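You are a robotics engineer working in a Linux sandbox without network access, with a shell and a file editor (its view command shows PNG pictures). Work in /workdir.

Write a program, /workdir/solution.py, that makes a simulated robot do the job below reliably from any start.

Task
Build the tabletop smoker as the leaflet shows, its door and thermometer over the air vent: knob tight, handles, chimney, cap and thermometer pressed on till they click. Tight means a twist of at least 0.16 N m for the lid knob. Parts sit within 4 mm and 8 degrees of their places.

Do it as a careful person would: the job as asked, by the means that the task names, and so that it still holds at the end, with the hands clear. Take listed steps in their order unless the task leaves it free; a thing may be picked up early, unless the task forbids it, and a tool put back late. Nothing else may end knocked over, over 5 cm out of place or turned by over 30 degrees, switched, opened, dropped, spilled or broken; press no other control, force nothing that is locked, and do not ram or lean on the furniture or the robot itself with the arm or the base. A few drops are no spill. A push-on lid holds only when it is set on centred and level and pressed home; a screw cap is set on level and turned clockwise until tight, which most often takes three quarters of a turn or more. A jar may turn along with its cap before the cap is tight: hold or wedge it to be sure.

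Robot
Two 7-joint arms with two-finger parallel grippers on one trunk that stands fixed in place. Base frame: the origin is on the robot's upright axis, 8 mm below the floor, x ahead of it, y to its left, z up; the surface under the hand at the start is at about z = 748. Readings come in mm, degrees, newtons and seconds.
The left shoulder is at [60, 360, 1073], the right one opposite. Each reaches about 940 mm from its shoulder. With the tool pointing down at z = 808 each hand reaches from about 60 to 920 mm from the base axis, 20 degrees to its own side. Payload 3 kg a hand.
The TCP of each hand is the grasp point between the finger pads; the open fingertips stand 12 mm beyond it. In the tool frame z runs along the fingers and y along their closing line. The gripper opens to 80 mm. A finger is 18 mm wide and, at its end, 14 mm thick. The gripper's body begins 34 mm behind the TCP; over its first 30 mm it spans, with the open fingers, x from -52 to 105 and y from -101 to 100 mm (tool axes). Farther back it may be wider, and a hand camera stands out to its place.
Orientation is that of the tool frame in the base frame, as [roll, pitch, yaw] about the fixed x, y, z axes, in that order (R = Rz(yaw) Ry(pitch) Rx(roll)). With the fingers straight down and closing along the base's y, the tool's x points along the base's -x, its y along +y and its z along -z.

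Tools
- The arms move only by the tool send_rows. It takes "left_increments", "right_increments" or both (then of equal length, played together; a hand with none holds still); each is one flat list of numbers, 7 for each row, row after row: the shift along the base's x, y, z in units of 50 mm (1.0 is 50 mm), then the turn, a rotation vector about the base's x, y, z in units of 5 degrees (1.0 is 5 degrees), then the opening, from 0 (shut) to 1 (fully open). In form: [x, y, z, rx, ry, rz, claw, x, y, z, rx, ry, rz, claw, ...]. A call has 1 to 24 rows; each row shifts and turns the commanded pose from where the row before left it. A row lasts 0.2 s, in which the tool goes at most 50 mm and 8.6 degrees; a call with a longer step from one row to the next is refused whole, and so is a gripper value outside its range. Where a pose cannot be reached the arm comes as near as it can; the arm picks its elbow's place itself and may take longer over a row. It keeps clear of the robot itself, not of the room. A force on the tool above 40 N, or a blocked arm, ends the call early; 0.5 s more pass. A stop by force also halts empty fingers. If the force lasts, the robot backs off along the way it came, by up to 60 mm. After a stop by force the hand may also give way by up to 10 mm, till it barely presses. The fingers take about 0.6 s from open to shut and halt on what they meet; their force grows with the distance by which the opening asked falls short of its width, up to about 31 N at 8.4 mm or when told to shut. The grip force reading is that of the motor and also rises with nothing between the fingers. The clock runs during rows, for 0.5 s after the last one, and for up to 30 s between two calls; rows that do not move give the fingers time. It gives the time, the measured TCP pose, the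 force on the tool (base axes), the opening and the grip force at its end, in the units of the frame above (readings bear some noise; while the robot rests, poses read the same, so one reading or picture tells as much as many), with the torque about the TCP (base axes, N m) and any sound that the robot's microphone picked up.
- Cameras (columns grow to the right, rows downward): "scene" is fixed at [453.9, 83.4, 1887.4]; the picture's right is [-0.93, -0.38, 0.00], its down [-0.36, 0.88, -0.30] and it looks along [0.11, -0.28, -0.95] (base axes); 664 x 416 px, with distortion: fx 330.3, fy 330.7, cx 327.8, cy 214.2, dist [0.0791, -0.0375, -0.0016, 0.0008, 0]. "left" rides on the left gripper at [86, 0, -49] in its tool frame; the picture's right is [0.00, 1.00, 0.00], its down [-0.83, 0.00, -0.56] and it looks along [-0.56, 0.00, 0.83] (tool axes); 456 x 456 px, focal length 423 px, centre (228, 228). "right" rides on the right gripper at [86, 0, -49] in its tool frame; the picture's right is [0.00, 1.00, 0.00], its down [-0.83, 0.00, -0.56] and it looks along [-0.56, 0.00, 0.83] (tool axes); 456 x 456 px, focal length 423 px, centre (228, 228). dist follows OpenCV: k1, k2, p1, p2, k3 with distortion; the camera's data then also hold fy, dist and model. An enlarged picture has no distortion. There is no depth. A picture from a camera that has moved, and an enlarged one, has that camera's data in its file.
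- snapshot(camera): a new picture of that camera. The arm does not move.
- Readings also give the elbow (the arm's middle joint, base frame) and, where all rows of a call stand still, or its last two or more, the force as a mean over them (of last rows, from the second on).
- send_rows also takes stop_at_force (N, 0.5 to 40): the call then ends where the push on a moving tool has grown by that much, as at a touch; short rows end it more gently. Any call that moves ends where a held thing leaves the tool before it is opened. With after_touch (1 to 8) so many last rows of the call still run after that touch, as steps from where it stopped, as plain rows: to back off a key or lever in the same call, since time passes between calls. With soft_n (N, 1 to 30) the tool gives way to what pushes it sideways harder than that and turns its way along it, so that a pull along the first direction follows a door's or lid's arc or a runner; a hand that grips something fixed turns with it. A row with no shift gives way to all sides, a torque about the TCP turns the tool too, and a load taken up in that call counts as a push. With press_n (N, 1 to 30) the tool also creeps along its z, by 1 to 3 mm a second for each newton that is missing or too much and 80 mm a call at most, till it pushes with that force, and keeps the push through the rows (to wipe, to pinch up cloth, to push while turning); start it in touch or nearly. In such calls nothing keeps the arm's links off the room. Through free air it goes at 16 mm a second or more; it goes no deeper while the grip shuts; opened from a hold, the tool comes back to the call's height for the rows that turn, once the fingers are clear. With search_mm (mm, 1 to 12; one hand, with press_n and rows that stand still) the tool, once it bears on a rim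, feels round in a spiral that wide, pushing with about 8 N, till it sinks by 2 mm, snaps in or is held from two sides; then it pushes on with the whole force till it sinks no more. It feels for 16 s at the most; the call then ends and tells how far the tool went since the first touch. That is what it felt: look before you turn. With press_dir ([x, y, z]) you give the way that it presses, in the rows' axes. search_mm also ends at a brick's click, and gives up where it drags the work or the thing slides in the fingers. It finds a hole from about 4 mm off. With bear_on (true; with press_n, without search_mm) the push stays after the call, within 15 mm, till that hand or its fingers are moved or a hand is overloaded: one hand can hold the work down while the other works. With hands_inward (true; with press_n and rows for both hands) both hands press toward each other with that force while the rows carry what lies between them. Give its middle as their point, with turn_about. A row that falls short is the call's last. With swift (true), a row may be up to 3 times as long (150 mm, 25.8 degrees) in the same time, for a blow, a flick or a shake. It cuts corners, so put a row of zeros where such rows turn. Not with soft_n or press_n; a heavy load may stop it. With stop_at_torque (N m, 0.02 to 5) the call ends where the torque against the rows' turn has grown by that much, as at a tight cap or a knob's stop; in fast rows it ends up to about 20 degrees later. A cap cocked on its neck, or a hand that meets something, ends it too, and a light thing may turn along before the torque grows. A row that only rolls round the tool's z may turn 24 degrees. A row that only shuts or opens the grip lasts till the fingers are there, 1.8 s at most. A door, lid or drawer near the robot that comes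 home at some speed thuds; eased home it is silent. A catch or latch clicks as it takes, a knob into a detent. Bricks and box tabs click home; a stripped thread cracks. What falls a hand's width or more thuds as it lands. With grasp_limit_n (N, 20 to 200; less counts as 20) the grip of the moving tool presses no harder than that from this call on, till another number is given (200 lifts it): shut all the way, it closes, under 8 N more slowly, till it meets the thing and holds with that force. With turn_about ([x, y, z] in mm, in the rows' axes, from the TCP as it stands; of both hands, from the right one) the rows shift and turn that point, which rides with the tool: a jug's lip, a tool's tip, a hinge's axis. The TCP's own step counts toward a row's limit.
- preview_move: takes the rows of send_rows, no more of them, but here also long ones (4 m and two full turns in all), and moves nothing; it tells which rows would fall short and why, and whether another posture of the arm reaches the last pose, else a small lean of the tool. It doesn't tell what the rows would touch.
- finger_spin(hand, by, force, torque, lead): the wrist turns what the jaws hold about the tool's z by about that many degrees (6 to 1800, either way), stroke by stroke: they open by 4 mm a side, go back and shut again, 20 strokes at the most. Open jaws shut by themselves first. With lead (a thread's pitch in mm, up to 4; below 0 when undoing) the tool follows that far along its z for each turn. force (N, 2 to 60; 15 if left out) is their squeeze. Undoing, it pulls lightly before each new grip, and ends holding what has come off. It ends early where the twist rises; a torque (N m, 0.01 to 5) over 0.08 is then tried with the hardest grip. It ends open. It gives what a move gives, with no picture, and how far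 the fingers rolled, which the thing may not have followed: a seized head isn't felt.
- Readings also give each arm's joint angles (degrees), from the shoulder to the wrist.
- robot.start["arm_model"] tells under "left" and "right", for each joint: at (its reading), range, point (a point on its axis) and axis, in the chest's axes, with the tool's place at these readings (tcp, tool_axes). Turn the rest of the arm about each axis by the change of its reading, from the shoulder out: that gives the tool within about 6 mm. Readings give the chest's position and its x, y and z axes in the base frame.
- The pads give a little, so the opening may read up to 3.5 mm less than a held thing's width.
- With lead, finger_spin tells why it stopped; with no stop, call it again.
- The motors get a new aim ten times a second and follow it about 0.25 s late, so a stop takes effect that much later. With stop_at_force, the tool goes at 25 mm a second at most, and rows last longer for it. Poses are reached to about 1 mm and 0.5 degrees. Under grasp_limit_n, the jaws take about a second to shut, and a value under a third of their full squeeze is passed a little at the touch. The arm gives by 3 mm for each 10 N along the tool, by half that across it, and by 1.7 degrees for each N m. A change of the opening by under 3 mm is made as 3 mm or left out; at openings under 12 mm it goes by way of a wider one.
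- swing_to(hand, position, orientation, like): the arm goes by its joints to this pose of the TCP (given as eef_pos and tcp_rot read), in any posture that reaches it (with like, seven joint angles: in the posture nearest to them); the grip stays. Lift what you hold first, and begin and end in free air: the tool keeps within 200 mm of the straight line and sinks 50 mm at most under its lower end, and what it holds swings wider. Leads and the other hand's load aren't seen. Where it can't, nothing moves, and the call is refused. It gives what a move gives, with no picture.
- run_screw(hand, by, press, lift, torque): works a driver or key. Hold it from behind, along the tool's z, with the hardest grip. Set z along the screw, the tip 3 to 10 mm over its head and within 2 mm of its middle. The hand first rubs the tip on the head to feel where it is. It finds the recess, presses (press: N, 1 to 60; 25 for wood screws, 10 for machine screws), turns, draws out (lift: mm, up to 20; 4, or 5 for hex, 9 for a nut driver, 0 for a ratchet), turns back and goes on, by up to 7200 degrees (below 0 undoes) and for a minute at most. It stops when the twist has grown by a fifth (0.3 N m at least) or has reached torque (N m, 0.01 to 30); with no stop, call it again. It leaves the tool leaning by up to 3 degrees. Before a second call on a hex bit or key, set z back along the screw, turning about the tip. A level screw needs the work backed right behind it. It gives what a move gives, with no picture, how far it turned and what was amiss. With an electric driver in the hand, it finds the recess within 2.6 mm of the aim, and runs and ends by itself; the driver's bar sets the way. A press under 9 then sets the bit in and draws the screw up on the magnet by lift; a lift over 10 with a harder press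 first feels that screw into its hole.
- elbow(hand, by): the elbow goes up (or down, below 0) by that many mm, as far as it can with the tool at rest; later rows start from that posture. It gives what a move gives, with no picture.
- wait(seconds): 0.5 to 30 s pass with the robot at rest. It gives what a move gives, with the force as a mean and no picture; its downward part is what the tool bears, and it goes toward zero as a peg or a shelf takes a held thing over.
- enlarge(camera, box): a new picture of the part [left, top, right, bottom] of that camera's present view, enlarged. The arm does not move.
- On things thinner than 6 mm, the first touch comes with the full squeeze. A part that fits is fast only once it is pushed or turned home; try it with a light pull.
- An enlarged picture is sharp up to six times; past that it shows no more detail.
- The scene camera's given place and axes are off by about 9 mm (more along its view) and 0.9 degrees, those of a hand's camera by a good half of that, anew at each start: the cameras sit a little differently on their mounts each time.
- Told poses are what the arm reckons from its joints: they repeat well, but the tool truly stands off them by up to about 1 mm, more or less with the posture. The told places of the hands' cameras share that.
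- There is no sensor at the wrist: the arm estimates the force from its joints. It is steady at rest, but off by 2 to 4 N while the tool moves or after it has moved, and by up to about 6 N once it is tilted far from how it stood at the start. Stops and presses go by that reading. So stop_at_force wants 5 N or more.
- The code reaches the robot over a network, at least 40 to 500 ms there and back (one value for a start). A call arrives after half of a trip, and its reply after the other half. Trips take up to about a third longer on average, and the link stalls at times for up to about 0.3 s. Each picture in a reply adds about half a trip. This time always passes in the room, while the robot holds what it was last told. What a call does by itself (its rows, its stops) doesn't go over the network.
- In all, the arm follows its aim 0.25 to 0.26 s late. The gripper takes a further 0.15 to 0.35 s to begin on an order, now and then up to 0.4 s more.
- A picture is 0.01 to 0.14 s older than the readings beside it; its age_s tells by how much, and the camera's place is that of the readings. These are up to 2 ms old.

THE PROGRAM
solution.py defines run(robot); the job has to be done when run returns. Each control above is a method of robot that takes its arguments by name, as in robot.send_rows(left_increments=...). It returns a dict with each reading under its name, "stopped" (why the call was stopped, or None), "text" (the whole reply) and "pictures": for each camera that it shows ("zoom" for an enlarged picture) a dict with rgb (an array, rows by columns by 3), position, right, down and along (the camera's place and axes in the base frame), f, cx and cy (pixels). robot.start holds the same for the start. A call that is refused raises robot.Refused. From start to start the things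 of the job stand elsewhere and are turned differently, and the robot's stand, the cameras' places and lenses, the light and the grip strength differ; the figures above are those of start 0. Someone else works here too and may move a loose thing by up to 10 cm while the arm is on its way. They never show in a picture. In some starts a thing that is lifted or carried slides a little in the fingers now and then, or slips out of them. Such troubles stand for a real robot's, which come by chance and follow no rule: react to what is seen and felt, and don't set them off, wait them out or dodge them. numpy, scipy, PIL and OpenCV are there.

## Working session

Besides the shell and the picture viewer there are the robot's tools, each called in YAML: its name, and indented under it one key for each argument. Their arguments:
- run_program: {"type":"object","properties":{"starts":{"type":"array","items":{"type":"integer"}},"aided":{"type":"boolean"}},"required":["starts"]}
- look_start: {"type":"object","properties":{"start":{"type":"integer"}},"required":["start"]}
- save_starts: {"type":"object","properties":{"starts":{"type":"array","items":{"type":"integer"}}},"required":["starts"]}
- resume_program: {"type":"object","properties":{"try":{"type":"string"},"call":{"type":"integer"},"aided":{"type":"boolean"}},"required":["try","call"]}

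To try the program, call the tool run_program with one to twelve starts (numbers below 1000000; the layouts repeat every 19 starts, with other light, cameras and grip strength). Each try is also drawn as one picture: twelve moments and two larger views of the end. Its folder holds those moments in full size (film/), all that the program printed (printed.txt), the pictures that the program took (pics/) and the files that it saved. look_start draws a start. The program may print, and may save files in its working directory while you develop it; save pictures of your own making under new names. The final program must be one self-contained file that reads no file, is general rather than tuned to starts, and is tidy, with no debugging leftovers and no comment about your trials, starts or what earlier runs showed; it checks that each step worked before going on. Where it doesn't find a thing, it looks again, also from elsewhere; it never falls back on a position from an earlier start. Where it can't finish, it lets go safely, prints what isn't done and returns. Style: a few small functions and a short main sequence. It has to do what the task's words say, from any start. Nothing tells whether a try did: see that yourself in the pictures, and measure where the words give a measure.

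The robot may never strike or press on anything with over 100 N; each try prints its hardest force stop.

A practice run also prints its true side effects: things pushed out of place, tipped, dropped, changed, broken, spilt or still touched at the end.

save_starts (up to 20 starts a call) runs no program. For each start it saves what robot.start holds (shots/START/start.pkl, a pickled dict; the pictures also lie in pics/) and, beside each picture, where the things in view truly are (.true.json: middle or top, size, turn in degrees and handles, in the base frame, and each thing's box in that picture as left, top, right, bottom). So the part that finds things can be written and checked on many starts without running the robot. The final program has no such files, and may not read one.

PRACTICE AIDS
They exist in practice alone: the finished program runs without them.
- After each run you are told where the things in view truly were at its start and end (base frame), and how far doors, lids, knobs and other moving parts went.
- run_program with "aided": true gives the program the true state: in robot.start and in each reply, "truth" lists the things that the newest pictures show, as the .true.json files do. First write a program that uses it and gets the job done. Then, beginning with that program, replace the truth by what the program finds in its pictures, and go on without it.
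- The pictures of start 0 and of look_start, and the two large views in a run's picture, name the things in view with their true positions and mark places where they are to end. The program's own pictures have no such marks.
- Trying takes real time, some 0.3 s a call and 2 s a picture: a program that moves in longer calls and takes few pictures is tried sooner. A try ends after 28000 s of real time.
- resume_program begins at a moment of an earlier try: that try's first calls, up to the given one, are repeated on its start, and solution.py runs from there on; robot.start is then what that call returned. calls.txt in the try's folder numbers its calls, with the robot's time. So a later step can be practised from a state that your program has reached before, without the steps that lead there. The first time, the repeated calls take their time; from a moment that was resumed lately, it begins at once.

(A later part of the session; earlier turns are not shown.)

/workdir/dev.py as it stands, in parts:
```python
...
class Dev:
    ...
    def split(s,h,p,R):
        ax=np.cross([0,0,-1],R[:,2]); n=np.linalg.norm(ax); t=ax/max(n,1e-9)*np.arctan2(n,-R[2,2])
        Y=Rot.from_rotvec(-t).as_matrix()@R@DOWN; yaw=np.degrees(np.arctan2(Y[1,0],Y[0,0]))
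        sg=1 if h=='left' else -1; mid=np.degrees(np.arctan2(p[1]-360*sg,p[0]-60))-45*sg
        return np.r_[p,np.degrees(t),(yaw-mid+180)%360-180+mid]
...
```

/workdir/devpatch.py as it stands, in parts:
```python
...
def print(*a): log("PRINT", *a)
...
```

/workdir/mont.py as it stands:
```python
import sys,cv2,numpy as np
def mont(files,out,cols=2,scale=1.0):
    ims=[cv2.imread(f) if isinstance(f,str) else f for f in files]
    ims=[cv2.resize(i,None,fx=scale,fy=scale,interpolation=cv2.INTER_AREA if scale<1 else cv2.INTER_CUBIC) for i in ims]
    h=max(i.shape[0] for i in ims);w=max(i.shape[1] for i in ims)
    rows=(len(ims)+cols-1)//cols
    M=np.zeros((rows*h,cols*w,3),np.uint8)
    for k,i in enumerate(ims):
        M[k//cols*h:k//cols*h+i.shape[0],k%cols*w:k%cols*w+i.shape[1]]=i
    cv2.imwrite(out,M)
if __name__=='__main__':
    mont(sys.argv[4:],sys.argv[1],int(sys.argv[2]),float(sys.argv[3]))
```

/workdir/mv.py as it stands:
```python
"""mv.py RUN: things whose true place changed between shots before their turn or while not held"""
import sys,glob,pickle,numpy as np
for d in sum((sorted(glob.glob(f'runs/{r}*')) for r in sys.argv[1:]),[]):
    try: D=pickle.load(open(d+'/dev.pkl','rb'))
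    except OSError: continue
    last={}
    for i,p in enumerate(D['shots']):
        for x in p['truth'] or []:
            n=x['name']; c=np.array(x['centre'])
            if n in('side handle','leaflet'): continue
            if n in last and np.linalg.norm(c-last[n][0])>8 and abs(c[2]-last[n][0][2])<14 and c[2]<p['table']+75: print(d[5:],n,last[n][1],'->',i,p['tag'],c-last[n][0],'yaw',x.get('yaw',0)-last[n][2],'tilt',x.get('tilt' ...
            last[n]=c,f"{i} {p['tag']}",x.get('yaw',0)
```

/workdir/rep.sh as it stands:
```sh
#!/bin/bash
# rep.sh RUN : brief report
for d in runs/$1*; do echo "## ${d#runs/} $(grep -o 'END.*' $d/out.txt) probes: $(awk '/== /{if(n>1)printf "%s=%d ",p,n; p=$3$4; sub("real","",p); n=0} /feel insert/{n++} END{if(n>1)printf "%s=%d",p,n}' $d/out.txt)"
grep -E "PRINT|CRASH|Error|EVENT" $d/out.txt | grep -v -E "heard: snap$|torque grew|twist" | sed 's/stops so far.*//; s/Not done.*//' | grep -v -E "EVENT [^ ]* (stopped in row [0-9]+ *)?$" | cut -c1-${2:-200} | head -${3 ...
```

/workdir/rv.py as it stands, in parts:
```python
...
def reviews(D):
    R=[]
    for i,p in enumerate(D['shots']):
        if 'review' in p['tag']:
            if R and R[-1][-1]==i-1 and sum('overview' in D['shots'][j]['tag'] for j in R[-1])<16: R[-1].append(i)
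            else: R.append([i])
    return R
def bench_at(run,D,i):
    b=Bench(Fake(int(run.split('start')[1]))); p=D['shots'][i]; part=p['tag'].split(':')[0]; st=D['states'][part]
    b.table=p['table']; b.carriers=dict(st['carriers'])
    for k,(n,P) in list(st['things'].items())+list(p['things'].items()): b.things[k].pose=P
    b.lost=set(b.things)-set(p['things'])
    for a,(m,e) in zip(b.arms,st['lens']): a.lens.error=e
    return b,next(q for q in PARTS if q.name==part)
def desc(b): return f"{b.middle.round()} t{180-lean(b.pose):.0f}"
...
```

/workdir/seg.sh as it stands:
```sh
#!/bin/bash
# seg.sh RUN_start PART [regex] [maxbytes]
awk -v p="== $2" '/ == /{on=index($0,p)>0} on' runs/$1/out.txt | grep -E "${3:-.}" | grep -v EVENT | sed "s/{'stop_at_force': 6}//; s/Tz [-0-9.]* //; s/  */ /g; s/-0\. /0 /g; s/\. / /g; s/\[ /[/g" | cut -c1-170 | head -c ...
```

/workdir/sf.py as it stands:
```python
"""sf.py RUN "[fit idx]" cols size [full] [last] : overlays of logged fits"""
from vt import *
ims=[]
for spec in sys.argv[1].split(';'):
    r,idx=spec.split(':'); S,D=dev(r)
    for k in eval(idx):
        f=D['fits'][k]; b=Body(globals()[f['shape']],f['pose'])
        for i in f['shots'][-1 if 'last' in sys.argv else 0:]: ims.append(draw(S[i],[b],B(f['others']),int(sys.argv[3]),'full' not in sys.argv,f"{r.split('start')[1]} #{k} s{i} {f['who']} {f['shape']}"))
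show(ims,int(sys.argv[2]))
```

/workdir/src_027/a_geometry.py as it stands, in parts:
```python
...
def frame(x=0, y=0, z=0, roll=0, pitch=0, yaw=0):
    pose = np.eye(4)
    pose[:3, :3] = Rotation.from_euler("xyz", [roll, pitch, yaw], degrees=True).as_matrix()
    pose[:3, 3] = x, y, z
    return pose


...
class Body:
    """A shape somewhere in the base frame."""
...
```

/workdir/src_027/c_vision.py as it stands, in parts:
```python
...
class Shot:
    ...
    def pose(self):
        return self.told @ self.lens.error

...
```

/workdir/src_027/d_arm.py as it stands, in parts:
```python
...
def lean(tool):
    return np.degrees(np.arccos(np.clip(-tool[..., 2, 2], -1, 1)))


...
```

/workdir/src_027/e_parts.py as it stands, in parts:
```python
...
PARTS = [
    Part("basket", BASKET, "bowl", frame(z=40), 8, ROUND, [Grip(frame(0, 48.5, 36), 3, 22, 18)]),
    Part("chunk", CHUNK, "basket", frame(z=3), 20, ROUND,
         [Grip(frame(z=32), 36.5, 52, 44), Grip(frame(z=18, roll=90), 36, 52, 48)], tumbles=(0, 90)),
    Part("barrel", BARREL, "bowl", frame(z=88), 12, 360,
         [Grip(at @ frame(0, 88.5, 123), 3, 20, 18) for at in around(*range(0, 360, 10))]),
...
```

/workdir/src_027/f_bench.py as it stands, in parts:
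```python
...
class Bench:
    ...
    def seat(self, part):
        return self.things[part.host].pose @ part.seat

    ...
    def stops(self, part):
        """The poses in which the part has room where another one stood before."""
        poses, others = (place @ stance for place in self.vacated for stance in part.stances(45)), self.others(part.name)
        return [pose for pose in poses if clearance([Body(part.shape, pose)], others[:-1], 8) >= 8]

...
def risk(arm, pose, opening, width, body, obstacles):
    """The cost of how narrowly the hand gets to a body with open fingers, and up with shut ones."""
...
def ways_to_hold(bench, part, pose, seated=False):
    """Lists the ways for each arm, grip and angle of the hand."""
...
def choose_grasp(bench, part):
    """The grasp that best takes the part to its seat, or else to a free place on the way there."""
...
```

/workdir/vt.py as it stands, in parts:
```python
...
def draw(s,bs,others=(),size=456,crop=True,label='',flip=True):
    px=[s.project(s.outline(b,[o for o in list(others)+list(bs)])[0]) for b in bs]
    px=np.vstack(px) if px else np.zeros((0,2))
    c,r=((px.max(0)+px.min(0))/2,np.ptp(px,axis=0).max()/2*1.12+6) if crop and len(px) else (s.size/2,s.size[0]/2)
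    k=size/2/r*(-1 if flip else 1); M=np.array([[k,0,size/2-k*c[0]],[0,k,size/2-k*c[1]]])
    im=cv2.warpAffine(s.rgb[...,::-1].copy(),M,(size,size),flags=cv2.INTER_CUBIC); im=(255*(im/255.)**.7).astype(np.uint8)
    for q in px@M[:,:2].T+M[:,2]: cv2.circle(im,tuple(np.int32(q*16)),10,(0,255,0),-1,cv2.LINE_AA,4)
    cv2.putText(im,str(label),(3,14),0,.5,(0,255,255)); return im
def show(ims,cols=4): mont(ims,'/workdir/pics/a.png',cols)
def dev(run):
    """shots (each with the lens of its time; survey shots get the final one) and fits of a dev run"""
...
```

run_program:
  starts: [1007,1015,1018,32,2033,2027,33,27]

```text
start 1007: the program ran to its end; ended at 2211 s after 1035 calls; force stops 0; side effects: none; picture: runs/029_start1007/film.png
truly, at the start (base frame, mm): fire bowl middle [670.0, 249.0, 790.0], turned -74.0 degrees; charcoal basket middle [510.0, 400.0, 761.0], turned -84.0 degrees; hickory chunk middle [445.0, 284.0, 758.0], turned -66.0 degrees; smoker barrel middle [755.0, 519.0, 806.0], turned -99.0 degrees; fire door middle [545.0, -20.0, 784.0], turned -74.0 degrees; water pan middle [633.0, -157.0, 772.0], turned -80.0 degrees; cooking grate middle [420.0, 577.0, 753.0], turned -64.0 degrees; smoker lid middle [739.0, 43.0, 775.0], turned -55.0 degrees; side handle middle [879.0, -99.0, 762.0], turned -54.0 degrees; side handle middle [908.0, -139.0, 762.0], turned -54.0 degrees; lid knob middle [814.0, -247.0, 757.0], turned 180.0 degrees; chimney middle [510.0, 108.0, 780.0], turned -74.0 degrees; chimney cap middle [526.0, 53.0, 764.0], turned -74.0 degrees; lid thermometer middle [493.0, 166.0, 776.0], turned -74.0 degrees; parts stand middle [522.0, 65.0, 763.0], turned -74.0 degrees
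truly, at the end (base frame, mm): fire bowl middle [670.0, 248.0, 790.0], turned -74.0 degrees; smoker barrel middle [661.0, 244.0, 894.0], turned -74.0 degrees; fire door middle [573.0, 219.0, 886.0], turned -74.0 degrees; smoker lid middle [664.0, 245.0, 987.0], turned -73.0 degrees; side handle middle [634.0, 354.0, 937.0], turned -75.0 degrees; side handle middle [698.0, 137.0, 937.0], turned -73.0 degrees; lid knob middle [664.0, 245.0, 1025.0], turned -176.0 degrees; chimney middle [707.0, 258.0, 1038.0], turned -58.0 degrees; chimney cap middle [707.0, 258.0, 1072.0], turned -29.0 degrees; lid thermometer middle [621.0, 232.0, 1006.0], turned -105.0 degrees

start 1015: the program ran to its end; ended at 2207 s after 1054 calls; force stops 0; side effects: none; picture: runs/029_start1015/film.png
truly, at the start (base frame, mm): fire bowl middle [684.0, 246.0, 788.0], turned -66.0 degrees; charcoal basket middle [483.0, 334.0, 760.0], turned -88.0 degrees; hickory chunk middle [461.0, 192.0, 757.0], turned -142.0 degrees; smoker barrel middle [759.0, 481.0, 805.0], turned -71.0 degrees; fire door middle [569.0, -57.0, 783.0], turned -81.0 degrees; water pan middle [723.0, -280.0, 771.0], turned -127.0 degrees; cooking grate middle [409.0, 548.0, 752.0], turned -58.0 degrees; smoker lid middle [758.0, 25.0, 774.0], turned -61.0 degrees; side handle middle [914.0, -107.0, 761.0], turned -94.0 degrees; side handle middle [911.0, -157.0, 761.0], turned -94.0 degrees; lid knob middle [669.0, -118.0, 756.0], turned -119.0 degrees; chimney middle [550.0, 74.0, 779.0], turned -81.0 degrees; chimney cap middle [559.0, 18.0, 763.0], turned -81.0 degrees; lid thermometer middle [542.0, 134.0, 775.0], turned -81.0 degrees; parts stand middle [557.0, 30.0, 762.0],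 turned -81.0 degrees; skin spout middle [458.0, 762.0, 789.0], turned 98.0 degrees
truly, at the end (base frame, mm): fire bowl middle [685.0, 245.0, 788.0], turned -66.0 degrees; smoker barrel middle [675.0, 241.0, 893.0], turned -66.0 degrees; fire door middle [593.0, 204.0, 885.0], turned -66.0 degrees; smoker lid middle [679.0, 242.0, 986.0], turned -67.0 degrees; side handle middle [634.0, 346.0, 935.0], turned -65.0 degrees; side handle middle [727.0, 140.0, 935.0], turned -65.0 degrees; lid knob middle [679.0, 242.0, 1024.0], turned -96.0 degrees; chimney middle [720.0, 260.0, 1037.0], turned -67.0 degrees; chimney cap middle [720.0, 260.0, 1071.0], turned -84.0 degrees; lid thermometer middle [637.0, 224.0, 1005.0], turned -143.0 degrees; hopper middle [316.0, 730.0, 776.0], turned -71.0 degrees

start 1018: the program ran to its end; ended at 1552 s after 729 calls; force stops 0; side effects: none; picture: runs/029_start1018/film.png
truly, at the start (base frame, mm): fire bowl middle [617.0, -369.0, 788.0], turned -115.0 degrees; charcoal basket middle [590.0, -147.0, 760.0], turned -105.0 degrees; hickory chunk middle [469.0, -129.0, 757.0], turned 171.0 degrees; smoker barrel middle [806.0, -178.0, 805.0], turned -104.0 degrees; fire door middle [337.0, -503.0, 783.0], turned -115.0 degrees; water pan middle [302.0, -737.0, 771.0], turned -151.0 degrees; cooking grate middle [645.0, 43.0, 752.0], turned -105.0 degrees; smoker lid middle [531.0, -583.0, 774.0], turned -111.0 degrees; side handle middle [539.0, -766.0, 761.0], turned -99.0 degrees; side handle middle [531.0, -815.0, 761.0], turned -99.0 degrees; lid knob middle [243.0, -599.0, 756.0], turned 36.0 degrees; chimney middle [395.0, -384.0, 779.0], turned -115.0 degrees; chimney cap middle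 [371.0, -435.0, 763.0], turned -115.0 degrees; lid thermometer middle [421.0, -329.0, 775.0], turned -115.0 degrees; parts stand middle [376.0, -424.0, 762.0], turned -115.0 degrees
truly, at the end (base frame, mm): fire bowl middle [617.0, -369.0, 788.0], turned -115.0 degrees; charcoal basket middle [615.0, -368.0, 800.0], turned -175.0 degrees; hickory chunk middle [614.0, -368.0, 800.0], turned 151.0 degrees; smoker barrel middle [609.0, -365.0, 893.0], turned -115.0 degrees; fire door middle [526.0, -326.0, 885.0], turned 65.0 degrees; water pan middle [302.0, -737.0, 771.0], turned -151.0 degrees; cooking grate middle [645.0, 43.0, 752.0], turned -105.0 degrees; smoker lid middle [531.0, -583.0, 774.0], turned -111.0 degrees; side handle middle [608.0, -747.0, 747.0], turned -98.0 degrees; side handle middle [531.0, -813.0, 761.0], turned -99.0 degrees; lid knob middle [243.0, -599.0, 756.0], turned 36.0 degrees; chimney middle [395.0, -384.0, 779.0], turned -115.0 degrees; lid thermometer middle [421.0, -329.0, 775.0], turned -115.0 degrees

start 32: the program ran to its end; ended at 1019 s after 520 calls; force stops 0; side effects: none; picture: runs/029_start32/film.png
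truly, at the start (base frame, mm): fire bowl middle [672.0, 293.0, 796.0], turned -45.0 degrees; charcoal basket middle [511.0, 385.0, 768.0], turned -36.0 degrees; hickory chunk middle [426.0, 294.0, 765.0], turned -62.0 degrees; smoker barrel middle [689.0, 535.0, 813.0], turned -56.0 degrees; fire door middle [562.0, -26.0, 791.0], turned -76.0 degrees; water pan middle [744.0, -236.0, 779.0], turned -58.0 degrees; cooking grate middle [378.0, 567.0, 760.0], turned -58.0 degrees; smoker lid middle [756.0, 61.0, 782.0], turned -68.0 degrees; side handle middle [836.0, -61.0, 769.0], turned -38.0 degrees; side handle middle [875.0, -91.0, 769.0], turned -38.0 degrees; lid knob middle [937.0, -131.0, 764.0], turned 115.0 degrees; chimney middle [532.0, 103.0, 787.0], turned -76.0 degrees; chimney cap middle [546.0, 47.0, 771.0], turned -76.0 degrees; lid thermometer middle [518.0, 161.0, 783.0], turned -76.0 degrees; parts stand middle [543.0, 59.0, 770.0], turned -76.0 degrees
truly, at the end (base frame, mm): fire bowl middle [672.0, 293.0, 796.0], turned -45.0 degrees; smoker barrel middle [667.0, 288.0, 901.0], turned -47.0 degrees; fire door middle [600.0, 226.0, 893.0], turned -47.0 degrees; water pan middle [671.0, 292.0, 906.0], turned 175.0 degrees; smoker lid middle [756.0, 61.0, 782.0], turned -68.0 degrees; side handle middle [594.0, 375.0, 943.0], turned -48.0 degrees; side handle middle [748.0, 209.0, 943.0], turned -47.0 degrees; lid knob middle [937.0, -131.0, 764.0], turned 115.0 degrees

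start 2033: the program ran to its end; ended at 2008 s after 835 calls; force stops 0; side effects: none; picture: runs/029_start2033/film.png
truly, at the start (base frame, mm): fire bowl middle [670.0, 249.0, 785.0], turned -74.0 degrees; charcoal basket middle [510.0, 400.0, 756.0], turned -84.0 degrees; hickory chunk middle [445.0, 284.0, 753.0], turned -66.0 degrees; smoker barrel middle [755.0, 519.0, 801.0], turned -99.0 degrees; fire door middle [545.0, -19.0, 779.0], turned -74.0 degrees; water pan middle [633.0, -157.0, 767.0], turned -80.0 degrees; cooking grate middle [420.0, 577.0, 748.0], turned -64.0 degrees; smoker lid middle [739.0, 43.0, 770.0], turned -55.0 degrees; side handle middle [879.0, -99.0, 758.0], turned -54.0 degrees; side handle middle [908.0, -139.0, 758.0], turned -54.0 degrees; lid knob middle [814.0, -247.0, 752.0], turned 180.0 degrees; chimney middle [510.0, 108.0, 775.0], turned -74.0 degrees; chimney cap middle [526.0, 53.0, 759.0], turned -74.0 degrees; lid thermometer middle [493.0, 166.0, 771.0], turned -74.0 degrees; parts stand middle [522.0, 65.0, 758.0], turned -74.0 degrees; handle rest middle [894.0, -119.0, 745.0], turned -54.0 degrees
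truly, at the end (base frame, mm): fire bowl middle [670.0, 249.0, 785.0], turned -74.0 degrees; charcoal basket middle [667.0, 248.0, 796.0], turned -97.0 degrees; hickory chunk middle [667.0, 248.0, 796.0], turned -64.0 degrees; smoker barrel middle [661.0, 246.0, 889.0], turned -73.0 degrees; fire door middle [574.0, 220.0, 881.0], turned -74.0 degrees; water pan middle [633.0, -157.0, 767.0], turned -80.0 degrees; cooking grate middle [420.0, 577.0, 748.0], turned -64.0 degrees; smoker lid middle [760.0, -11.0, 770.0], turned -55.0 degrees; side handle middle [879.0, -99.0, 758.0], turned -54.0 degrees; side handle middle [908.0, -139.0, 758.0], turned -54.0 degrees; lid knob middle [814.0, -247.0, 752.0], turned 180.0 degrees; chimney middle [509.0, 108.0, 775.0], turned -74.0 degrees; chimney cap middle [525.0, 53.0, 759.0], turned -74.0 degrees; lid thermometer middle [493.0, 166.0, 771.0], turned -74.0 degrees

start 2027: the program ran to its end; ended at 2732 s after 1245 calls; force stops 0; side effects: none; picture: runs/029_start2027/film.png
truly, at the start (base frame, mm): fire bowl middle [672.0, 293.0, 796.0], turned -45.0 degrees; charcoal basket middle [511.0, 385.0, 767.0], turned -36.0 degrees; hickory chunk middle [426.0, 294.0, 764.0], turned -62.0 degrees; smoker barrel middle [689.0, 535.0, 812.0], turned -56.0 degrees; fire door middle [562.0, -26.0, 790.0], turned -76.0 degrees; water pan middle [744.0, -236.0, 778.0], turned -58.0 degrees; cooking grate middle [378.0, 567.0, 759.0], turned -58.0 degrees; smoker lid middle [756.0, 61.0, 781.0], turned -68.0 degrees; side handle middle [836.0, -61.0, 769.0], turned -38.0 degrees; side handle middle [875.0, -91.0, 769.0], turned -38.0 degrees; lid knob middle [937.0, -131.0, 763.0],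 turned 115.0 degrees; chimney middle [532.0, 103.0, 786.0], turned -76.0 degrees; chimney cap middle [546.0, 47.0, 770.0], turned -76.0 degrees; lid thermometer middle [518.0, 161.0, 782.0], turned -76.0 degrees; parts stand middle [543.0, 59.0, 769.0], turned -76.0 degrees
truly, at the end (base frame, mm): fire bowl middle [673.0, 293.0, 796.0], turned -45.0 degrees; smoker barrel middle [667.0, 285.0, 900.0], turned -46.0 degrees; fire door middle [602.0, 221.0, 892.0], turned -46.0 degrees; smoker lid middle [671.0, 290.0, 993.0], turned -45.0 degrees; side handle middle [593.0, 370.0, 943.0], turned -47.0 degrees; side handle middle [749.0, 207.0, 943.0], turned -46.0 degrees; lid knob middle [671.0, 290.0, 1031.0], turned 105.0 degrees; chimney middle [702.0, 322.0, 1044.0], turned -44.0 degrees; chimney cap middle [702.0, 322.0, 1079.0], turned -17.0 degrees; lid thermometer middle [639.0, 257.0, 1012.0], turned -104.0 degrees; skin spout middle [425.0, 788.0, 796.0], turned 100.0 degrees

start 33: the program ran to its end; ended at 2019 s after 949 calls; force stops 0; side effects: none; picture: runs/029_start33/film.png
truly, at the start (base frame, mm): fire bowl middle [682.0, -287.0, 791.0], turned -118.0 degrees; charcoal basket middle [688.0, -65.0, 762.0], turned -129.0 degrees; hickory chunk middle [553.0, -140.0, 759.0], turned -91.0 degrees; smoker barrel middle [899.0, -136.0, 807.0], turned -94.0 degrees; fire door middle [406.0, -392.0, 785.0], turned -118.0 degrees; water pan middle [381.0, -555.0, 773.0], turned -104.0 degrees; cooking grate middle [732.0, 122.0, 754.0], turned -108.0 degrees; smoker lid middle [589.0, -493.0, 776.0], turned -113.0 degrees; side handle middle [580.0, -693.0, 764.0], turned -117.0 degrees; side handle middle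 [557.0, -738.0, 764.0], turned -117.0 degrees; lid knob middle [466.0, -701.0, 758.0], turned 28.0 degrees; chimney middle [470.0, -276.0, 781.0], turned -118.0 degrees; chimney cap middle [443.0, -326.0, 765.0], turned -118.0 degrees; lid thermometer middle [498.0, -223.0, 777.0], turned -118.0 degrees; parts stand middle [448.0, -316.0, 764.0], turned -118.0 degrees; handle rest middle [569.0, -716.0, 751.0], turned -117.0 degrees
truly, at the end (base frame, mm): fire bowl middle [683.0, -287.0, 791.0], turned -118.0 degrees; smoker barrel middle [677.0, -282.0, 895.0], turned -119.0 degrees; fire door middle [598.0, -237.0, 887.0], turned -119.0 degrees; smoker lid middle [681.0, -284.0, 988.0], turned -118.0 degrees; side handle middle [737.0, -186.0, 938.0], turned -119.0 degrees; side handle middle [626.0, -383.0, 938.0], turned -119.0 degrees; lid knob middle [681.0, -284.0, 1026.0], turned 75.0 degrees; chimney middle [721.0, -305.0, 1039.0], turned -135.0 degrees; chimney cap middle [721.0, -305.0, 1074.0], turned -114.0 degrees; lid thermometer middle [641.0, -262.0, 1007.0], turned -104.0 degrees

start 27: the program ran to its end; ended at 2229 s after 986 calls; force stops 0; side effects: none; picture: runs/029_start27/film.png
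truly, at the start (base frame, mm): fire bowl middle [684.0, 246.0, 783.0], turned -66.0 degrees; charcoal basket middle [483.0, 334.0, 754.0], turned -88.0 degrees; hickory chunk middle [461.0, 192.0, 751.0], turned -142.0 degrees; smoker barrel middle [759.0, 481.0, 799.0], turned -71.0 degrees; fire door middle [569.0, -57.0, 777.0], turned -81.0 degrees; water pan middle [723.0, -280.0, 765.0], turned -127.0 degrees; cooking grate middle [409.0, 548.0, 746.0], turned -58.0 degrees; smoker lid middle [758.0, 25.0, 768.0], turned -61.0 degrees; side handle middle [914.0, -107.0, 756.0], turned -94.0 degrees; side handle middle [911.0, -157.0, 756.0], turned -94.0 degrees; lid knob middle [669.0, -118.0, 750.0], turned -119.0 degrees; chimney middle [550.0, 74.0, 773.0], turned -81.0 degrees; chimney cap middle [559.0, 18.0, 757.0], turned -81.0 degrees; lid thermometer middle [542.0, 134.0, 769.0], turned -81.0 degrees; parts stand middle [557.0, 30.0, 756.0], turned -81.0 degrees
truly, at the end (base frame, mm): fire bowl middle [685.0, 245.0, 783.0], turned -66.0 degrees; smoker barrel middle [678.0, 243.0, 887.0], turned -65.0 degrees; fire door middle [596.0, 204.0, 879.0], turned -66.0 degrees; smoker lid middle [681.0, 245.0, 980.0], turned -65.0 degrees; side handle middle [636.0, 348.0, 930.0], turned -66.0 degrees; side handle middle [730.0, 142.0, 930.0], turned -65.0 degrees; lid knob middle [681.0, 245.0, 1018.0], turned -77.0 degrees; chimney middle [722.0, 264.0, 1031.0], turned -50.0 degrees; chimney cap middle [722.0, 264.0, 1066.0], turned -85.0 degrees; lid thermometer middle [640.0, 225.0, 999.0], turned -143.0 degrees
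```

```bash
cd /workdir; ./rep.sh 029 170 10 | head -c 7000
```

```text
## 029_start1007 END real 3944 cpu 426 rss 525 probes: 
488|251 PRINT left handle: no hand can bring the left handle to its seat
640|315 PRINT left handle: no hand can bring the left handle to its seat
2204|1033 PRINT The smoker is built.
## 029_start1015 END real 3925 cpu 411 rss 492 probes: 
787|381 EVENT travel/move/follow heard: thud stopped in row 12 (right hand): the held thing left the tool
790|383 PRINT pan: the right hand was stopped: stopped in row 12 (right hand): the held thing left the tool; the commanded pose is now the measured one
1001|478 PRINT pan: the pan had to be set down for another grasp
2202|1053 PRINT The smoker is built.
## 029_start1018 END real 2396 cpu 435 rss 564 probes: 
170|76 EVENT travel/move/follow stopped in row 5 (right hand): the held thing left the tool
173|78 PRINT basket: the right hand was stopped: stopped in row 5 (right hand): the held thing left the tool; the commanded pose is now the measured one
696|371 EVENT travel/move/follow stopped in row 6 (right hand): the held thing left the tool
700|373 PRINT left handle: the right hand was stopped: stopped in row 6 (right hand): the held thing left the tool; the commanded pose is now the measured one
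815|436 PRINT left handle: no hand can bring the left handle to its seat
943|488 PRINT left handle: no hand can bring the left handle to its seat
1099|555 PRINT left handle: no hand can bring the left handle to its seat
1228|607 PRINT left handle: no hand can bring the left handle to its seat
1383|674 PRINT left handle: no hand can bring the left handle to its seat
1511|726 PRINT left handle: no hand can bring the left handle to its seat
## 029_start2027 END real 4470 cpu 568 rss 569 probes: 
358|168 PRINT barrel: the barrel is not where it was expected
564|259 EVENT travel/move/follow heard: thud stopped in row 7 (left hand): the held thing left the tool
567|261 PRINT barrel: the left hand was stopped: stopped in row 7 (left hand): the held thing left the tool; the commanded pose is now the measured one
1229|565 EVENT travel/move/follow heard: thud stopped in row 9 (left hand): the held thing left the tool
1233|567 PRINT pan: the left hand was stopped: stopped in row 9 (left hand): the held thing left the tool; the commanded pose is now the measured one
1766|813 PRINT knob: the knob had to be set down for another grasp
2727|1244 PRINT The smoker is built.
## 029_start2033 END real 2966 cpu 664 rss 616 probes: 
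476|229 EVENT travel/move/follow stopped in row 5 (right hand): the held thing left the tool
479|231 PRINT door: the right hand was stopped: stopped in row 5 (right hand): the held thing left the tool; the commanded pose is now the measured one
707|323 PRINT door: the door had to be set down for another grasp
977|437 PRINT left handle: no hand can bring the left handle to its seat
1144|505 PRINT left handle: no hand can bring the left handle to its seat
1301|569 PRINT left handle: no hand can take the left handle where it is
1466|634 PRINT left handle: no hand can bring the left handle to its seat
1634|701 PRINT left handle: no hand can bring the left handle to its seat
1799|766 PRINT left handle: no hand can bring the left handle to its seat
1967|832 PRINT left handle: no hand can take the left handle where it is
## 029_start27 END real 3892 cpu 344 rss 468 probes: 
900|400 PRINT pan: the pan had to be set down for another grasp
2222|984 PRINT The smoker is built.
## 029_start32 END real 1912 cpu 309 rss 464 probes: 
770|394 PRINT pan: the pan had to be set down for another grasp
1011|517 EVENT let_go/jaws/stay heard: thud
1019|520 CRASH Traceback (most recent call last):
AttributeError: 'NoneType' object has no attribute 'i'
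## 029_start33 END real 3477 cpu 285 rss 434 probes: 
168|68 PRINT basket: the basket is not where it was expected
2014|948 PRINT The smoker is built.
```

```bash
cd /workdir && ./seg.sh 029_start32 pan "fit#|feel |HOLD|ANCHOR|choose|IN |PRINT|FOUND|take w" 3500; grep -A30 CRASH runs/029_start32/out.txt | tail -8 | head -c 1000; echo; ./seg.sh 029_start1007 left "choose|PRINT|FOUND|feel ins|HOLD" 1500;  ./seg.sh 029_start2033 left "choose|PRINT|FOUND|feel ins|HOLD" 1500; ./seg.sh 029_start1018 left "choose|FOUND|feel ins|HOLD" 1500
```

```text
676|362 choose_grasp right grip 0 tilt 36 lean 36/36 direct False j3 -13.6
721|367 fit#42 locate PAN [60] by [0.1 -0.1 0.3 0 0.1 4.1] at [743.7 -235.4 747.2 4 ] score [0.47]
729|369 feel reach off [-0.4 -0.6 -0.4]
733|374 fit#43 locate PAN [60, 61] by [0 -0.1 0 0 0 0.2] at [743.8 -235.5 747.2 4.2] score [0.45, 0.29]
738|378 feel reach off [-0.2 -0.6 0.7]
744|383 take w 17.1
759|387 feel reach off [0.2 -0.8 0.7]
767|392 feel set_down off [-0.6 0.2 22.1]
770|394 PRINT pan: the pan had to be set down for another grasp
885|458 review FOUND pan [676 442.6 778.5] tilt 0
885|458 choose_grasp left grip 1 tilt 12 lean 12/12 direct True j3 51.7
932|464 fit#44 locate BARREL [82] by [-0.5 1.1 -0.1 0 0.1 -2 ] at [670.6 292.3 834.9 42.7] score [0.42]
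941|468 fit#45 locate PAN [83] by [-0.2 0.1 0.2 0 0.1 3.8] at [675.9 442.7 747.2 3.8] score [0.44]
949|470 feel reach off [-0.6 -0.4 0.3]
952|475 fit#46 locate PAN [83, 84] by [0 0.1 -0.1 0 0 0.1] at [675.9 442.8 747.1 3.9] score [0.42, 0.33]
958|479 feel reach off [-0.4 0 0.4]
964|484 take w 16.8
976|488 feel reach off [0.1 0.5 -0.1]
982|497 fit#47 host BARREL [82, 85, 87] by [0 0 -0.1 0 0 0 ] at [670.7 292.3 834.8 42.6] score [0.4, 0.08, 0.35]
982|497 fit#48 held PAN [85, 86] by [-15.5 16.3 2.9 16.1 15.3 1 ] at [654.3 309.1 981.1 58.6] score [0.2, 0.33]
982|497 ANCHOR [-0.4 -0.4 0 ] angle 104
982|497 line_up HOLD pan [5.4 21.8 2.7 21.5 -5.3 1.1]
990|501 feel reach off [0.2 0.1 1.4]
996|506 feel insert off [-0.3 0.1 30.4]
1001|507 feel reach off [0.5 0.3 1 ]
1007|516 fit#49 locate BARREL [88, 90] by [0.4 0.6 -0.1 0 0 0.1] at [671 292.9 834.7 42.8] score [0.01, 0.36]
    r = f(*a, **k)
  File "solution.py", line 1558, in line_up
    note_fit(b.things[p.host], [v, own, anchor], b.others(p.host), "host", host, STANDING)
    ~~~~~~~~^^^^^^^^^^^^^^^^^^^^^^^^^^^^^^^^^^^^^^^^^^^^^^^^^^^^^^^^^^^^^^^^^^^^^^^^^^^^^^
  File "solution.py", line 1546, in note_fit
    G["fits"].append(dict(shape=sname(body.shape), before=before, pose=body.pose, shots=[s.i for s in shots], others=[(sname(v.shape), v.pose) for v in others], who=tag, part=G.get("part"), slack=slack, about=about))
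                                                                                         ^^^
AttributeError: 'NoneType' object has no attribute 'i'

488|251 PRINT left handle: no hand can bring the left handle to its seat
640|315 review FOUND left handle [879 -100 762.6] tilt 5
640|315 PRINT left handle: no hand can bring the left handle to its seat
803|381 review FOUND left handle [879.6 -100.3 761.4] tilt 3
803|381 choose_grasp right grip 1 tilt 42 lean 42/42 direct True j3 28.6
894|414 line_up HOLD left handle [-0.2 0.7 1.5 -0.3 -0.3 0.6]
904|420 feel insert off [0.5 0.5 3.9]
977|437 PRINT left handle: no hand can bring the left handle to its seat
1144|505 review FOUND left handle [880 -99.2 756.8] tilt 2
1144|505 PRINT left handle: no hand can bring the left handle to its seat
1301|569 review FOUND left handle [880.6 -98.9 758.1] tilt 7
1301|569 PRINT left handle: no hand can take the left handle where it is
1466|634 review FOUND left handle [879.5 -99.4 756.7] tilt 3
1466|634 PRINT left handle: no hand can bring the left handle to its seat
1634|701 review FOUND left handle [879.9 -100 757.6] tilt 6
1634|701 PRINT left handle: no hand can bring the left handle to its seat
1799|766 review FOUND left handle [879.7 -99.4 756.8] tilt 3
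1799|766 PRINT left handle: no hand can bring the left handle to its seat
1967|832 review FOUND left handle [880.2 -99.1 758.4] tilt 7
1967|832 PRINT left handle: no hand can take the left handle where it is
1967|832 PRINT Stopped: the left handle could not be fitted Not done: left handle, right handle, pan, grate, lid, knob, chimney, cap, thermometer.
656|348 choose_grasp right grip 1 tilt -18 lean 18/18 direct True j3 2.7
815|436 review FOUND left handle [608.4 -746.1 747 ] tilt 88
943|488 review FOUND left handle [608.8 -745.6 747 ] tilt 91
1099|555 review FOUND left handle [608.5 -745.9 747.1] tilt 87
1228|607 review FOUND left handle [608.4 -745 748.9] tilt 92
1383|674 review FOUND left handle [608.5 -745.9 747.4] tilt 88
1511|726 review FOUND left handle [608.7 -745.6 747.3] tilt 91
```

```bash
cd /workdir && export OMP_NUM_THREADS=1 OPENBLAS_NUM_THREADS=1 && sed -i 's/note_fit(b.things\[p.host\], \[v, own, anchor\]/note_fit(b.things[p.host], [v or own, own, anchor]/' devpatch.py && ./seg.sh 029_start32 pan "set_down|let_go|descend" 1500; python3 sf.py "029_start32:[46,48]" 4 380 full; for s in 1015 27 2027; do echo $s; ./seg.sh 029_start$s pan "feel set|feel ins|HOLD|choose|FOUND" 900; done; python3 mv.py 029_start32 | head -c 500
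```

```text
766|391  set_down/feel/follow r [508.9 385.1 830.5] F [0.2 -0.2 -0.6] w 17.1 stopped in row 15
767|392  set_down/feel/follow r [508.8 384.9 830.5] F [-0.5 -1.7 0.9] w 17.1 stopped in row 3 
767|392 feel set_down off [-0.6 0.2 22.1]
769|393  let_go/jaws/stay r {} [508.7 384.9 830.4] F [-0.5 -1.3 0.3] w 30.0
1011|517  let_go/jaws/stay l {} [668.4 295.5 1047.6] F [-2.3 -0.4 -1.9] w 29.7 heard: thud
1015
721|364 choose_grasp right grip 0 tilt 12 lean 12/12 direct False j3 0.5
904|446 review FOUND pan [716.9 -277 770.4] tilt 0
904|446 choose_grasp right grip 0 tilt 12 lean 12/12 direct False j3 14.1
998|476 feel set_down off [0 0 5.]
1126|544 review FOUND pan [481 335.5 771.3] tilt 1
1126|544 choose_grasp left grip 1 tilt 0 lean 1/0 direct True j3 28.7
1212|575 line_up HOLD pan [-0.4 -0.1 0.3 0.3 0.5 0 ]
1227|583 feel insert off [0.6 -1.1 2 ]
27
800|369 choose_grasp right grip 0 tilt 12 lean 12/12 direct False j3 0.4
896|398 feel set_down off [1.2 0.5 1.2]
1034|464 review FOUND pan [482.9 335.5 764.9] tilt 0
1034|464 choose_grasp left grip 1 tilt 0 lean 0/0 direct True j3 26.7
1133|501 line_up HOLD pan [0.1 0.4 -0.4 0.1 0.2 0 ]
1150|509 feel insert off [0 -0.4 2 ]
2027
1157|544 choose_grasp left grip 0 tilt 48 lean 48/48 direct False j3 34.2
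1366|635 review FOUND pan [787.3 661.1 777.4] tilt 0
1366|635 choose_grasp left grip 1 tilt 0 lean 0/0 direct True j3 0.5
1462|669 line_up HOLD pan [-0.1 -0.3 0 -0.2 0.1 0.2]
1476|674 feel insert off [0.4 -0.9 2.3]
```

View /workdir/pics/a.png

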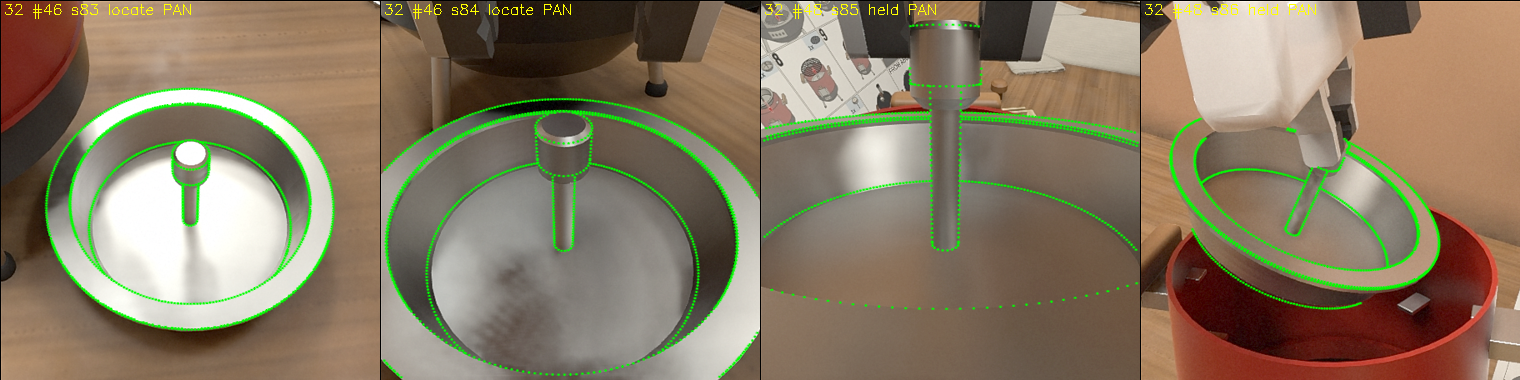

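```bash
cd /workdir && export OMP_NUM_THREADS=1 OPENBLAS_NUM_THREADS=1 && cat > ss.py <<'E'
"""ss.py "RUN:[shot idx];..." cols size : raw shots with known things drawn"""
from vt import *
ims=[]
for a in sys.argv[1].split(';'):
    run,idx=a.split(':'); S,D=dev(run)
    for i in eval(idx):
        p=D['shots'][i]; print(i,p['tag'],p['cam'],p['call'])
        ims.append(draw(S[i],[Body(globals()[n],P) for n,P in p['things'].values()] if 'draw' in sys.argv else [],size=int(sys.argv[3]),crop=False,label=f"{run[9:]} s{i}"))
show(ims,int(sys.argv[2]))
E
python3 ss.py "029_start32:[62,63,64,65]" 4 380; awk -F'|' '$1>=755 && $1<=800' runs/029_start32/out.txt | cut -c1-200 | head -20; ls runs/029_start32/film | tr '\n' ' '
```

```text
62 pan:run/install/review right 397
63 pan:run/install/review right 400
64 pan:run/install/review right 403
65 pan:run/install/review right 407
759|387    . reach/feel/follow r {'stop_at_force': 6} [509.6 383.9 861.1] F [-1.4 -1.3  0.3] Tz 0.25 w 17.1
759|387   feel reach off [ 0.2 -0.8  0.7]
766|391    . set_down/feel/follow r {'stop_at_force': 6} [508.9 385.1 830.5] F [ 0.2 -0.2 -0.6] Tz 0.17 w 17.1 stopped in row 15
767|392    . set_down/feel/follow r {'stop_at_force': 6} [508.8 384.9 830.5] F [-0.5 -1.7  0.9] Tz 0.18 w 17.1 stopped in row 3 
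767|392   feel set_down off [-0.6  0.2 22.1]
769|393    . let_go/jaws/stay r {} [508.7 384.9 830.4] F [-0.5 -1.3  0.3] Tz 0.19 w 30.0
770|394 PRINT pan: the pan had to be set down for another grasp
00_0s.png 01_38s.png 02_59s.png 03_94s.png 04_175s.png 05_248s.png 06_312s.png 07_432s.png 08_605s.png 09_791s.png 10_878s.png 11_1019s.png 
```

View /workdir/pics/a.png

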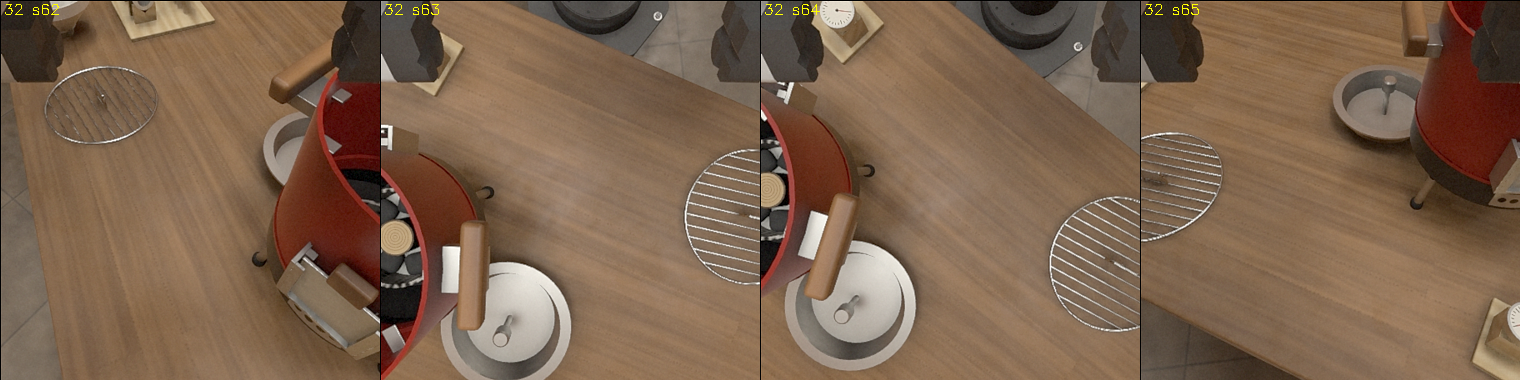

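```bash
cd /workdir && export OMP_NUM_THREADS=1 OPENBLAS_NUM_THREADS=1; ./seg.sh 029_start1018 basket "choose|FOUND|is_seated" 600; cat > t12.py <<'E'
from rv import *
run='029_start1018'; S,D=dev(run); R=reviews(D); b,p=bench_at(run,D,R[2][0]); W=b.things; print(p.name,desc(W[p.name]),W[p.name].pose[:3,:3],R[2][0])
ways=ways_to_hold(b,p,W[p.name].pose); L=sorted([(w.effort,k,w) for k,ws in ways.items() for w in ws],key=lambda e:e[0]); print(len(L))
ok=collections.defaultdict(list)
for e,k,w in L:
    if w.risk()<np.inf: ok[k[0].name,p.grips.index(k[1]),k[2]].append(k[3])
for k,v in ok.items(): print(k,sorted(v))
for vac in ([(811,-179)],[(590,-147),(811,-179)]):
    b.vacated=[frame(*v,b.table) for v in vac]
    try: g=choose_grasp(b,p); print(vac,g.arm.name,p.grips.index(g.grip),desc(Body(p.shape,W[p.host].pose@g.goal)))
    except Trouble as t: print(vac,t)
E
python3 t12.py | head -c 3000; python3 ss.py "029_start1018:[76,77,78,79]" 4 380 >/dev/null
```

```text
97|52 is_seated False [-114.7 190.2 -39.9 0 0 24.9]
97|52 choose_grasp right grip 0 tilt 0 lean 0/0 direct True j3 24.9
290|142 review FOUND basket [591.3 -149.3 760 ] tilt 0
290|142 is_seated False [-111.7 188.3 -39.9 0 0 24.5]
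290|142 choose_grasp right grip 0 tilt 0 lean 0/0 direct True j3 0.4
397|194 is_seated True [0.2 -0.1 0.1 0.1 0 1.2]
left handle [ 608. -746.  747.] t88 [[ 0.85  0.01 -0.53]
 [-0.53  0.03 -0.85]
 [ 0.01  1.    0.03]] 94
408
('right', 8, 180) [-180, -174, -168, -162, -156, -150, 156, 162, 168, 174]
('right', 5, 0) [-114, -108, -102, -96, -90, -84, -78, -72]
('right', 4, 0) [-96, -90, -84, -78]
('right', 4, 180) [78, 84, 90, 96]
('right', 5, 180) [66, 72, 78, 84, 90, 96, 102, 108, 114]
('right', 8, 0) [-180, -174, -168, -162, -156, 150, 156, 162, 168, 174]
[(811, -179)] no hand can bring the left handle to its seat
[(590, -147), (811, -179)] no hand can bring the left handle to its seat
```

View /workdir/pics/a.png

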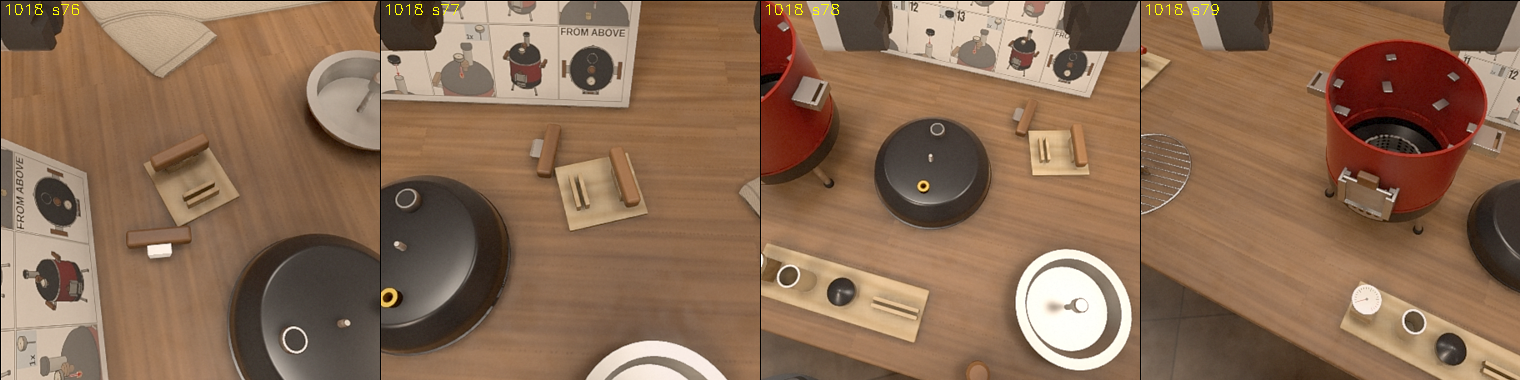

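```bash
cd /workdir && export OMP_NUM_THREADS=1 OPENBLAS_NUM_THREADS=1 && cat > t12.py <<'E'
from rv import *
run='029_start1018'; S,D=dev(run); R=reviews(D); b,p=bench_at(run,D,R[2][0]); W=b.things
def feas(ways,only=(3,4,5,6)):
    ok=collections.defaultdict(set)
    for k,ws in ways.items():
        if p.grips.index(k[1]) in only and any(w.risk()<np.inf for w in ws): ok[k[0].name[0],p.grips.index(k[1]),k[2]].add(k[3])
    return ' '.join(f"{k[0]}{k[1]}/{k[2]}:{min(v)}..{max(v)}" for k,v in sorted(ok.items()))
print('left seat',feas(ways_to_hold(b,p,b.seat(p),True)))
print('right seat',feas(ways_to_hold(b,p,b.seat(PARTS[5]),True)))
b.vacated=[frame(*v,b.table) for v in [(590,-147),(811,-179)]]
for s in b.stops(p):
    if abs(lean(s)-90)<5: print(desc(Body(p.shape,s)),round(np.degrees(np.arctan2(s[1,2],s[0,2]))),feas(ways_to_hold(b,p,s),(4,5)))
E
python3 t12.py | head -c 4000
```

```text
left seat r3/0:-54..42 r3/180:-54..42 r4/0:-54..36 r4/180:-54..36 r5/0:-54..36 r5/180:-54..36 r6/0:-54..24 r6/180:-54..24
right seat r3/0:-54..54 r3/180:-54..54 r4/0:-54..54 r4/180:-54..54 r5/0:-54..54 r5/180:-36..54 r6/0:-54..54 r6/180:-54..54
[ 590. -147.  746.] t90 -90 l4/180:84..96 l5/180:84..120 r4/0:-96..-90 r5/0:-138..-90
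[ 590. -147.  746.] t90 -45 l4/0:-96..-84 l4/180:84..96 l5/0:-138..-84 l5/180:84..120 r4/0:-96..-84 r4/180:84..96 r5/0:-138..-84 r5/180:84..120
[ 590. -147.  746.] t90 0 l4/0:-96..-84 l4/180:84..96 l5/0:-138..-72 l5/180:72..120 r4/0:-96..-84 r4/180:84..96 r5/0:-138..-60 r5/180:54..120
[ 590. -147.  746.] t90 45 l4/0:-96..-84 l4/180:84..96 l5/0:-108..-60 l5/180:42..108 r4/180:84..96 r5/180:42..108
[ 590. -147.  746.] t90 90 l4/0:-96..-84 l5/0:-96..-60 r4/180:84..96 r5/180:42..96
[ 590. -147.  746.] t90 135 l4/0:-96..-84 l4/180:84..96 l5/0:-102..-60 l5/180:42..102 r4/0:-96..-84 r4/180:84..96 r5/0:-102..-60 r5/180:42..102
[ 590. -147.  746.] t90 180 l4/0:-96..-84 l4/180:84..96 l5/0:-114..-60 l5/180:42..114 r4/0:-96..-84 r4/180:84..96 r5/0:-126..-60 r5/180:42..120
[ 590. -147.  746.] t90 -135 l4/0:-96..-84 l4/180:84..96 l5/0:-138..-72 l5/180:72..120 r4/0:-96..-84 r5/0:-138..-72
[ 811. -179.  746.] t90 -90 r5/0:-108..-108
[ 811. -179.  746.] t90 -45 r5/0:-138..-114 r5/180:114..120
[ 811. -179.  746.] t90 0 
[ 811. -179.  746.] t90 45 
[ 811. -179.  746.] t90 90 r5/180:72..78
[ 811. -179.  746.] t90 135 r5/0:-72..-60 r5/180:42..72
[ 811. -179.  746.] t90 180 
[ 811. -179.  746.] t90 -135 
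```

```bash
cd /workdir && for d in runs/0{17,18,20,22,24,25,26,29}_*; do echo -n "${d#runs/}:"; awk '/ == /{p=$3$4; sub("real","",p); n++} /EVENT.*held thing left/{split($1,a,"|"); match($0,/row [0-9]+/); printf " %s@%s(%s,%s)",p,a[1],substr($3,1,12),substr($0,RSTART+4,RLENGTH-4)} /smoker is built/{b=1} END{printf " [%d%s];",n,b?"":" X"}' $d/out.txt; done | sed 's/_start/:/g' | head -c 4000
```

```text
017:0: [4 X];017:3: [3 X];018:0: [10 X];018:1: [10 X];018:2: basket@159(take/move/fo,5) righthandle@618(travel/move/,5) [6 X];018:3: [10 X];018:4: [0 X];018:8: [0 X];020:11: [13];020:13: [13];020:14: [13];020:4: [13];020:6: thermometer@1216(travel/move/,4) [13];020:7: [13];020:8: [13];022:0: [13];022:8: [13];024:1: [13];024:12: [13];024:14: [13];024:2: door@477(take/move/fo,6) chimney@2394(take/move/fo,6) [13];024:4: [13];024:6: pan@686(travel/move/,8) pan@869(take/move/fo,6) cap@1740(travel/move/,7) [13];024:7: pan@1599(take/move/fo,6) [9 X];024:9: [13];025:22: chimney@1361(travel/move/,5) [13];025:23: [4 X];025:24: [13];025:29: [13];025:30: [13];025:34: [13];025:35: [13];025:36: [13];026:21: [13];026:25: [13];026:26: grate@754(take/move/fo,6) [13];026:28: [13];026:31: [13];026:32: [7 X];026:37: [13];026:42: [13];029:1007: [13];029:1015: pan@787(travel/move/,12) [13];029:1018: basket@170(travel/move/,5) lefthandle@696(travel/move/,6) [5 X];029:2027: barrel@564(travel/move/,7) pan@1229(travel/move/,9) [13];029:2033: door@476(travel/move/,5) [5 X];029:27: [13];029:32: [7 X];029:33: [13];
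```

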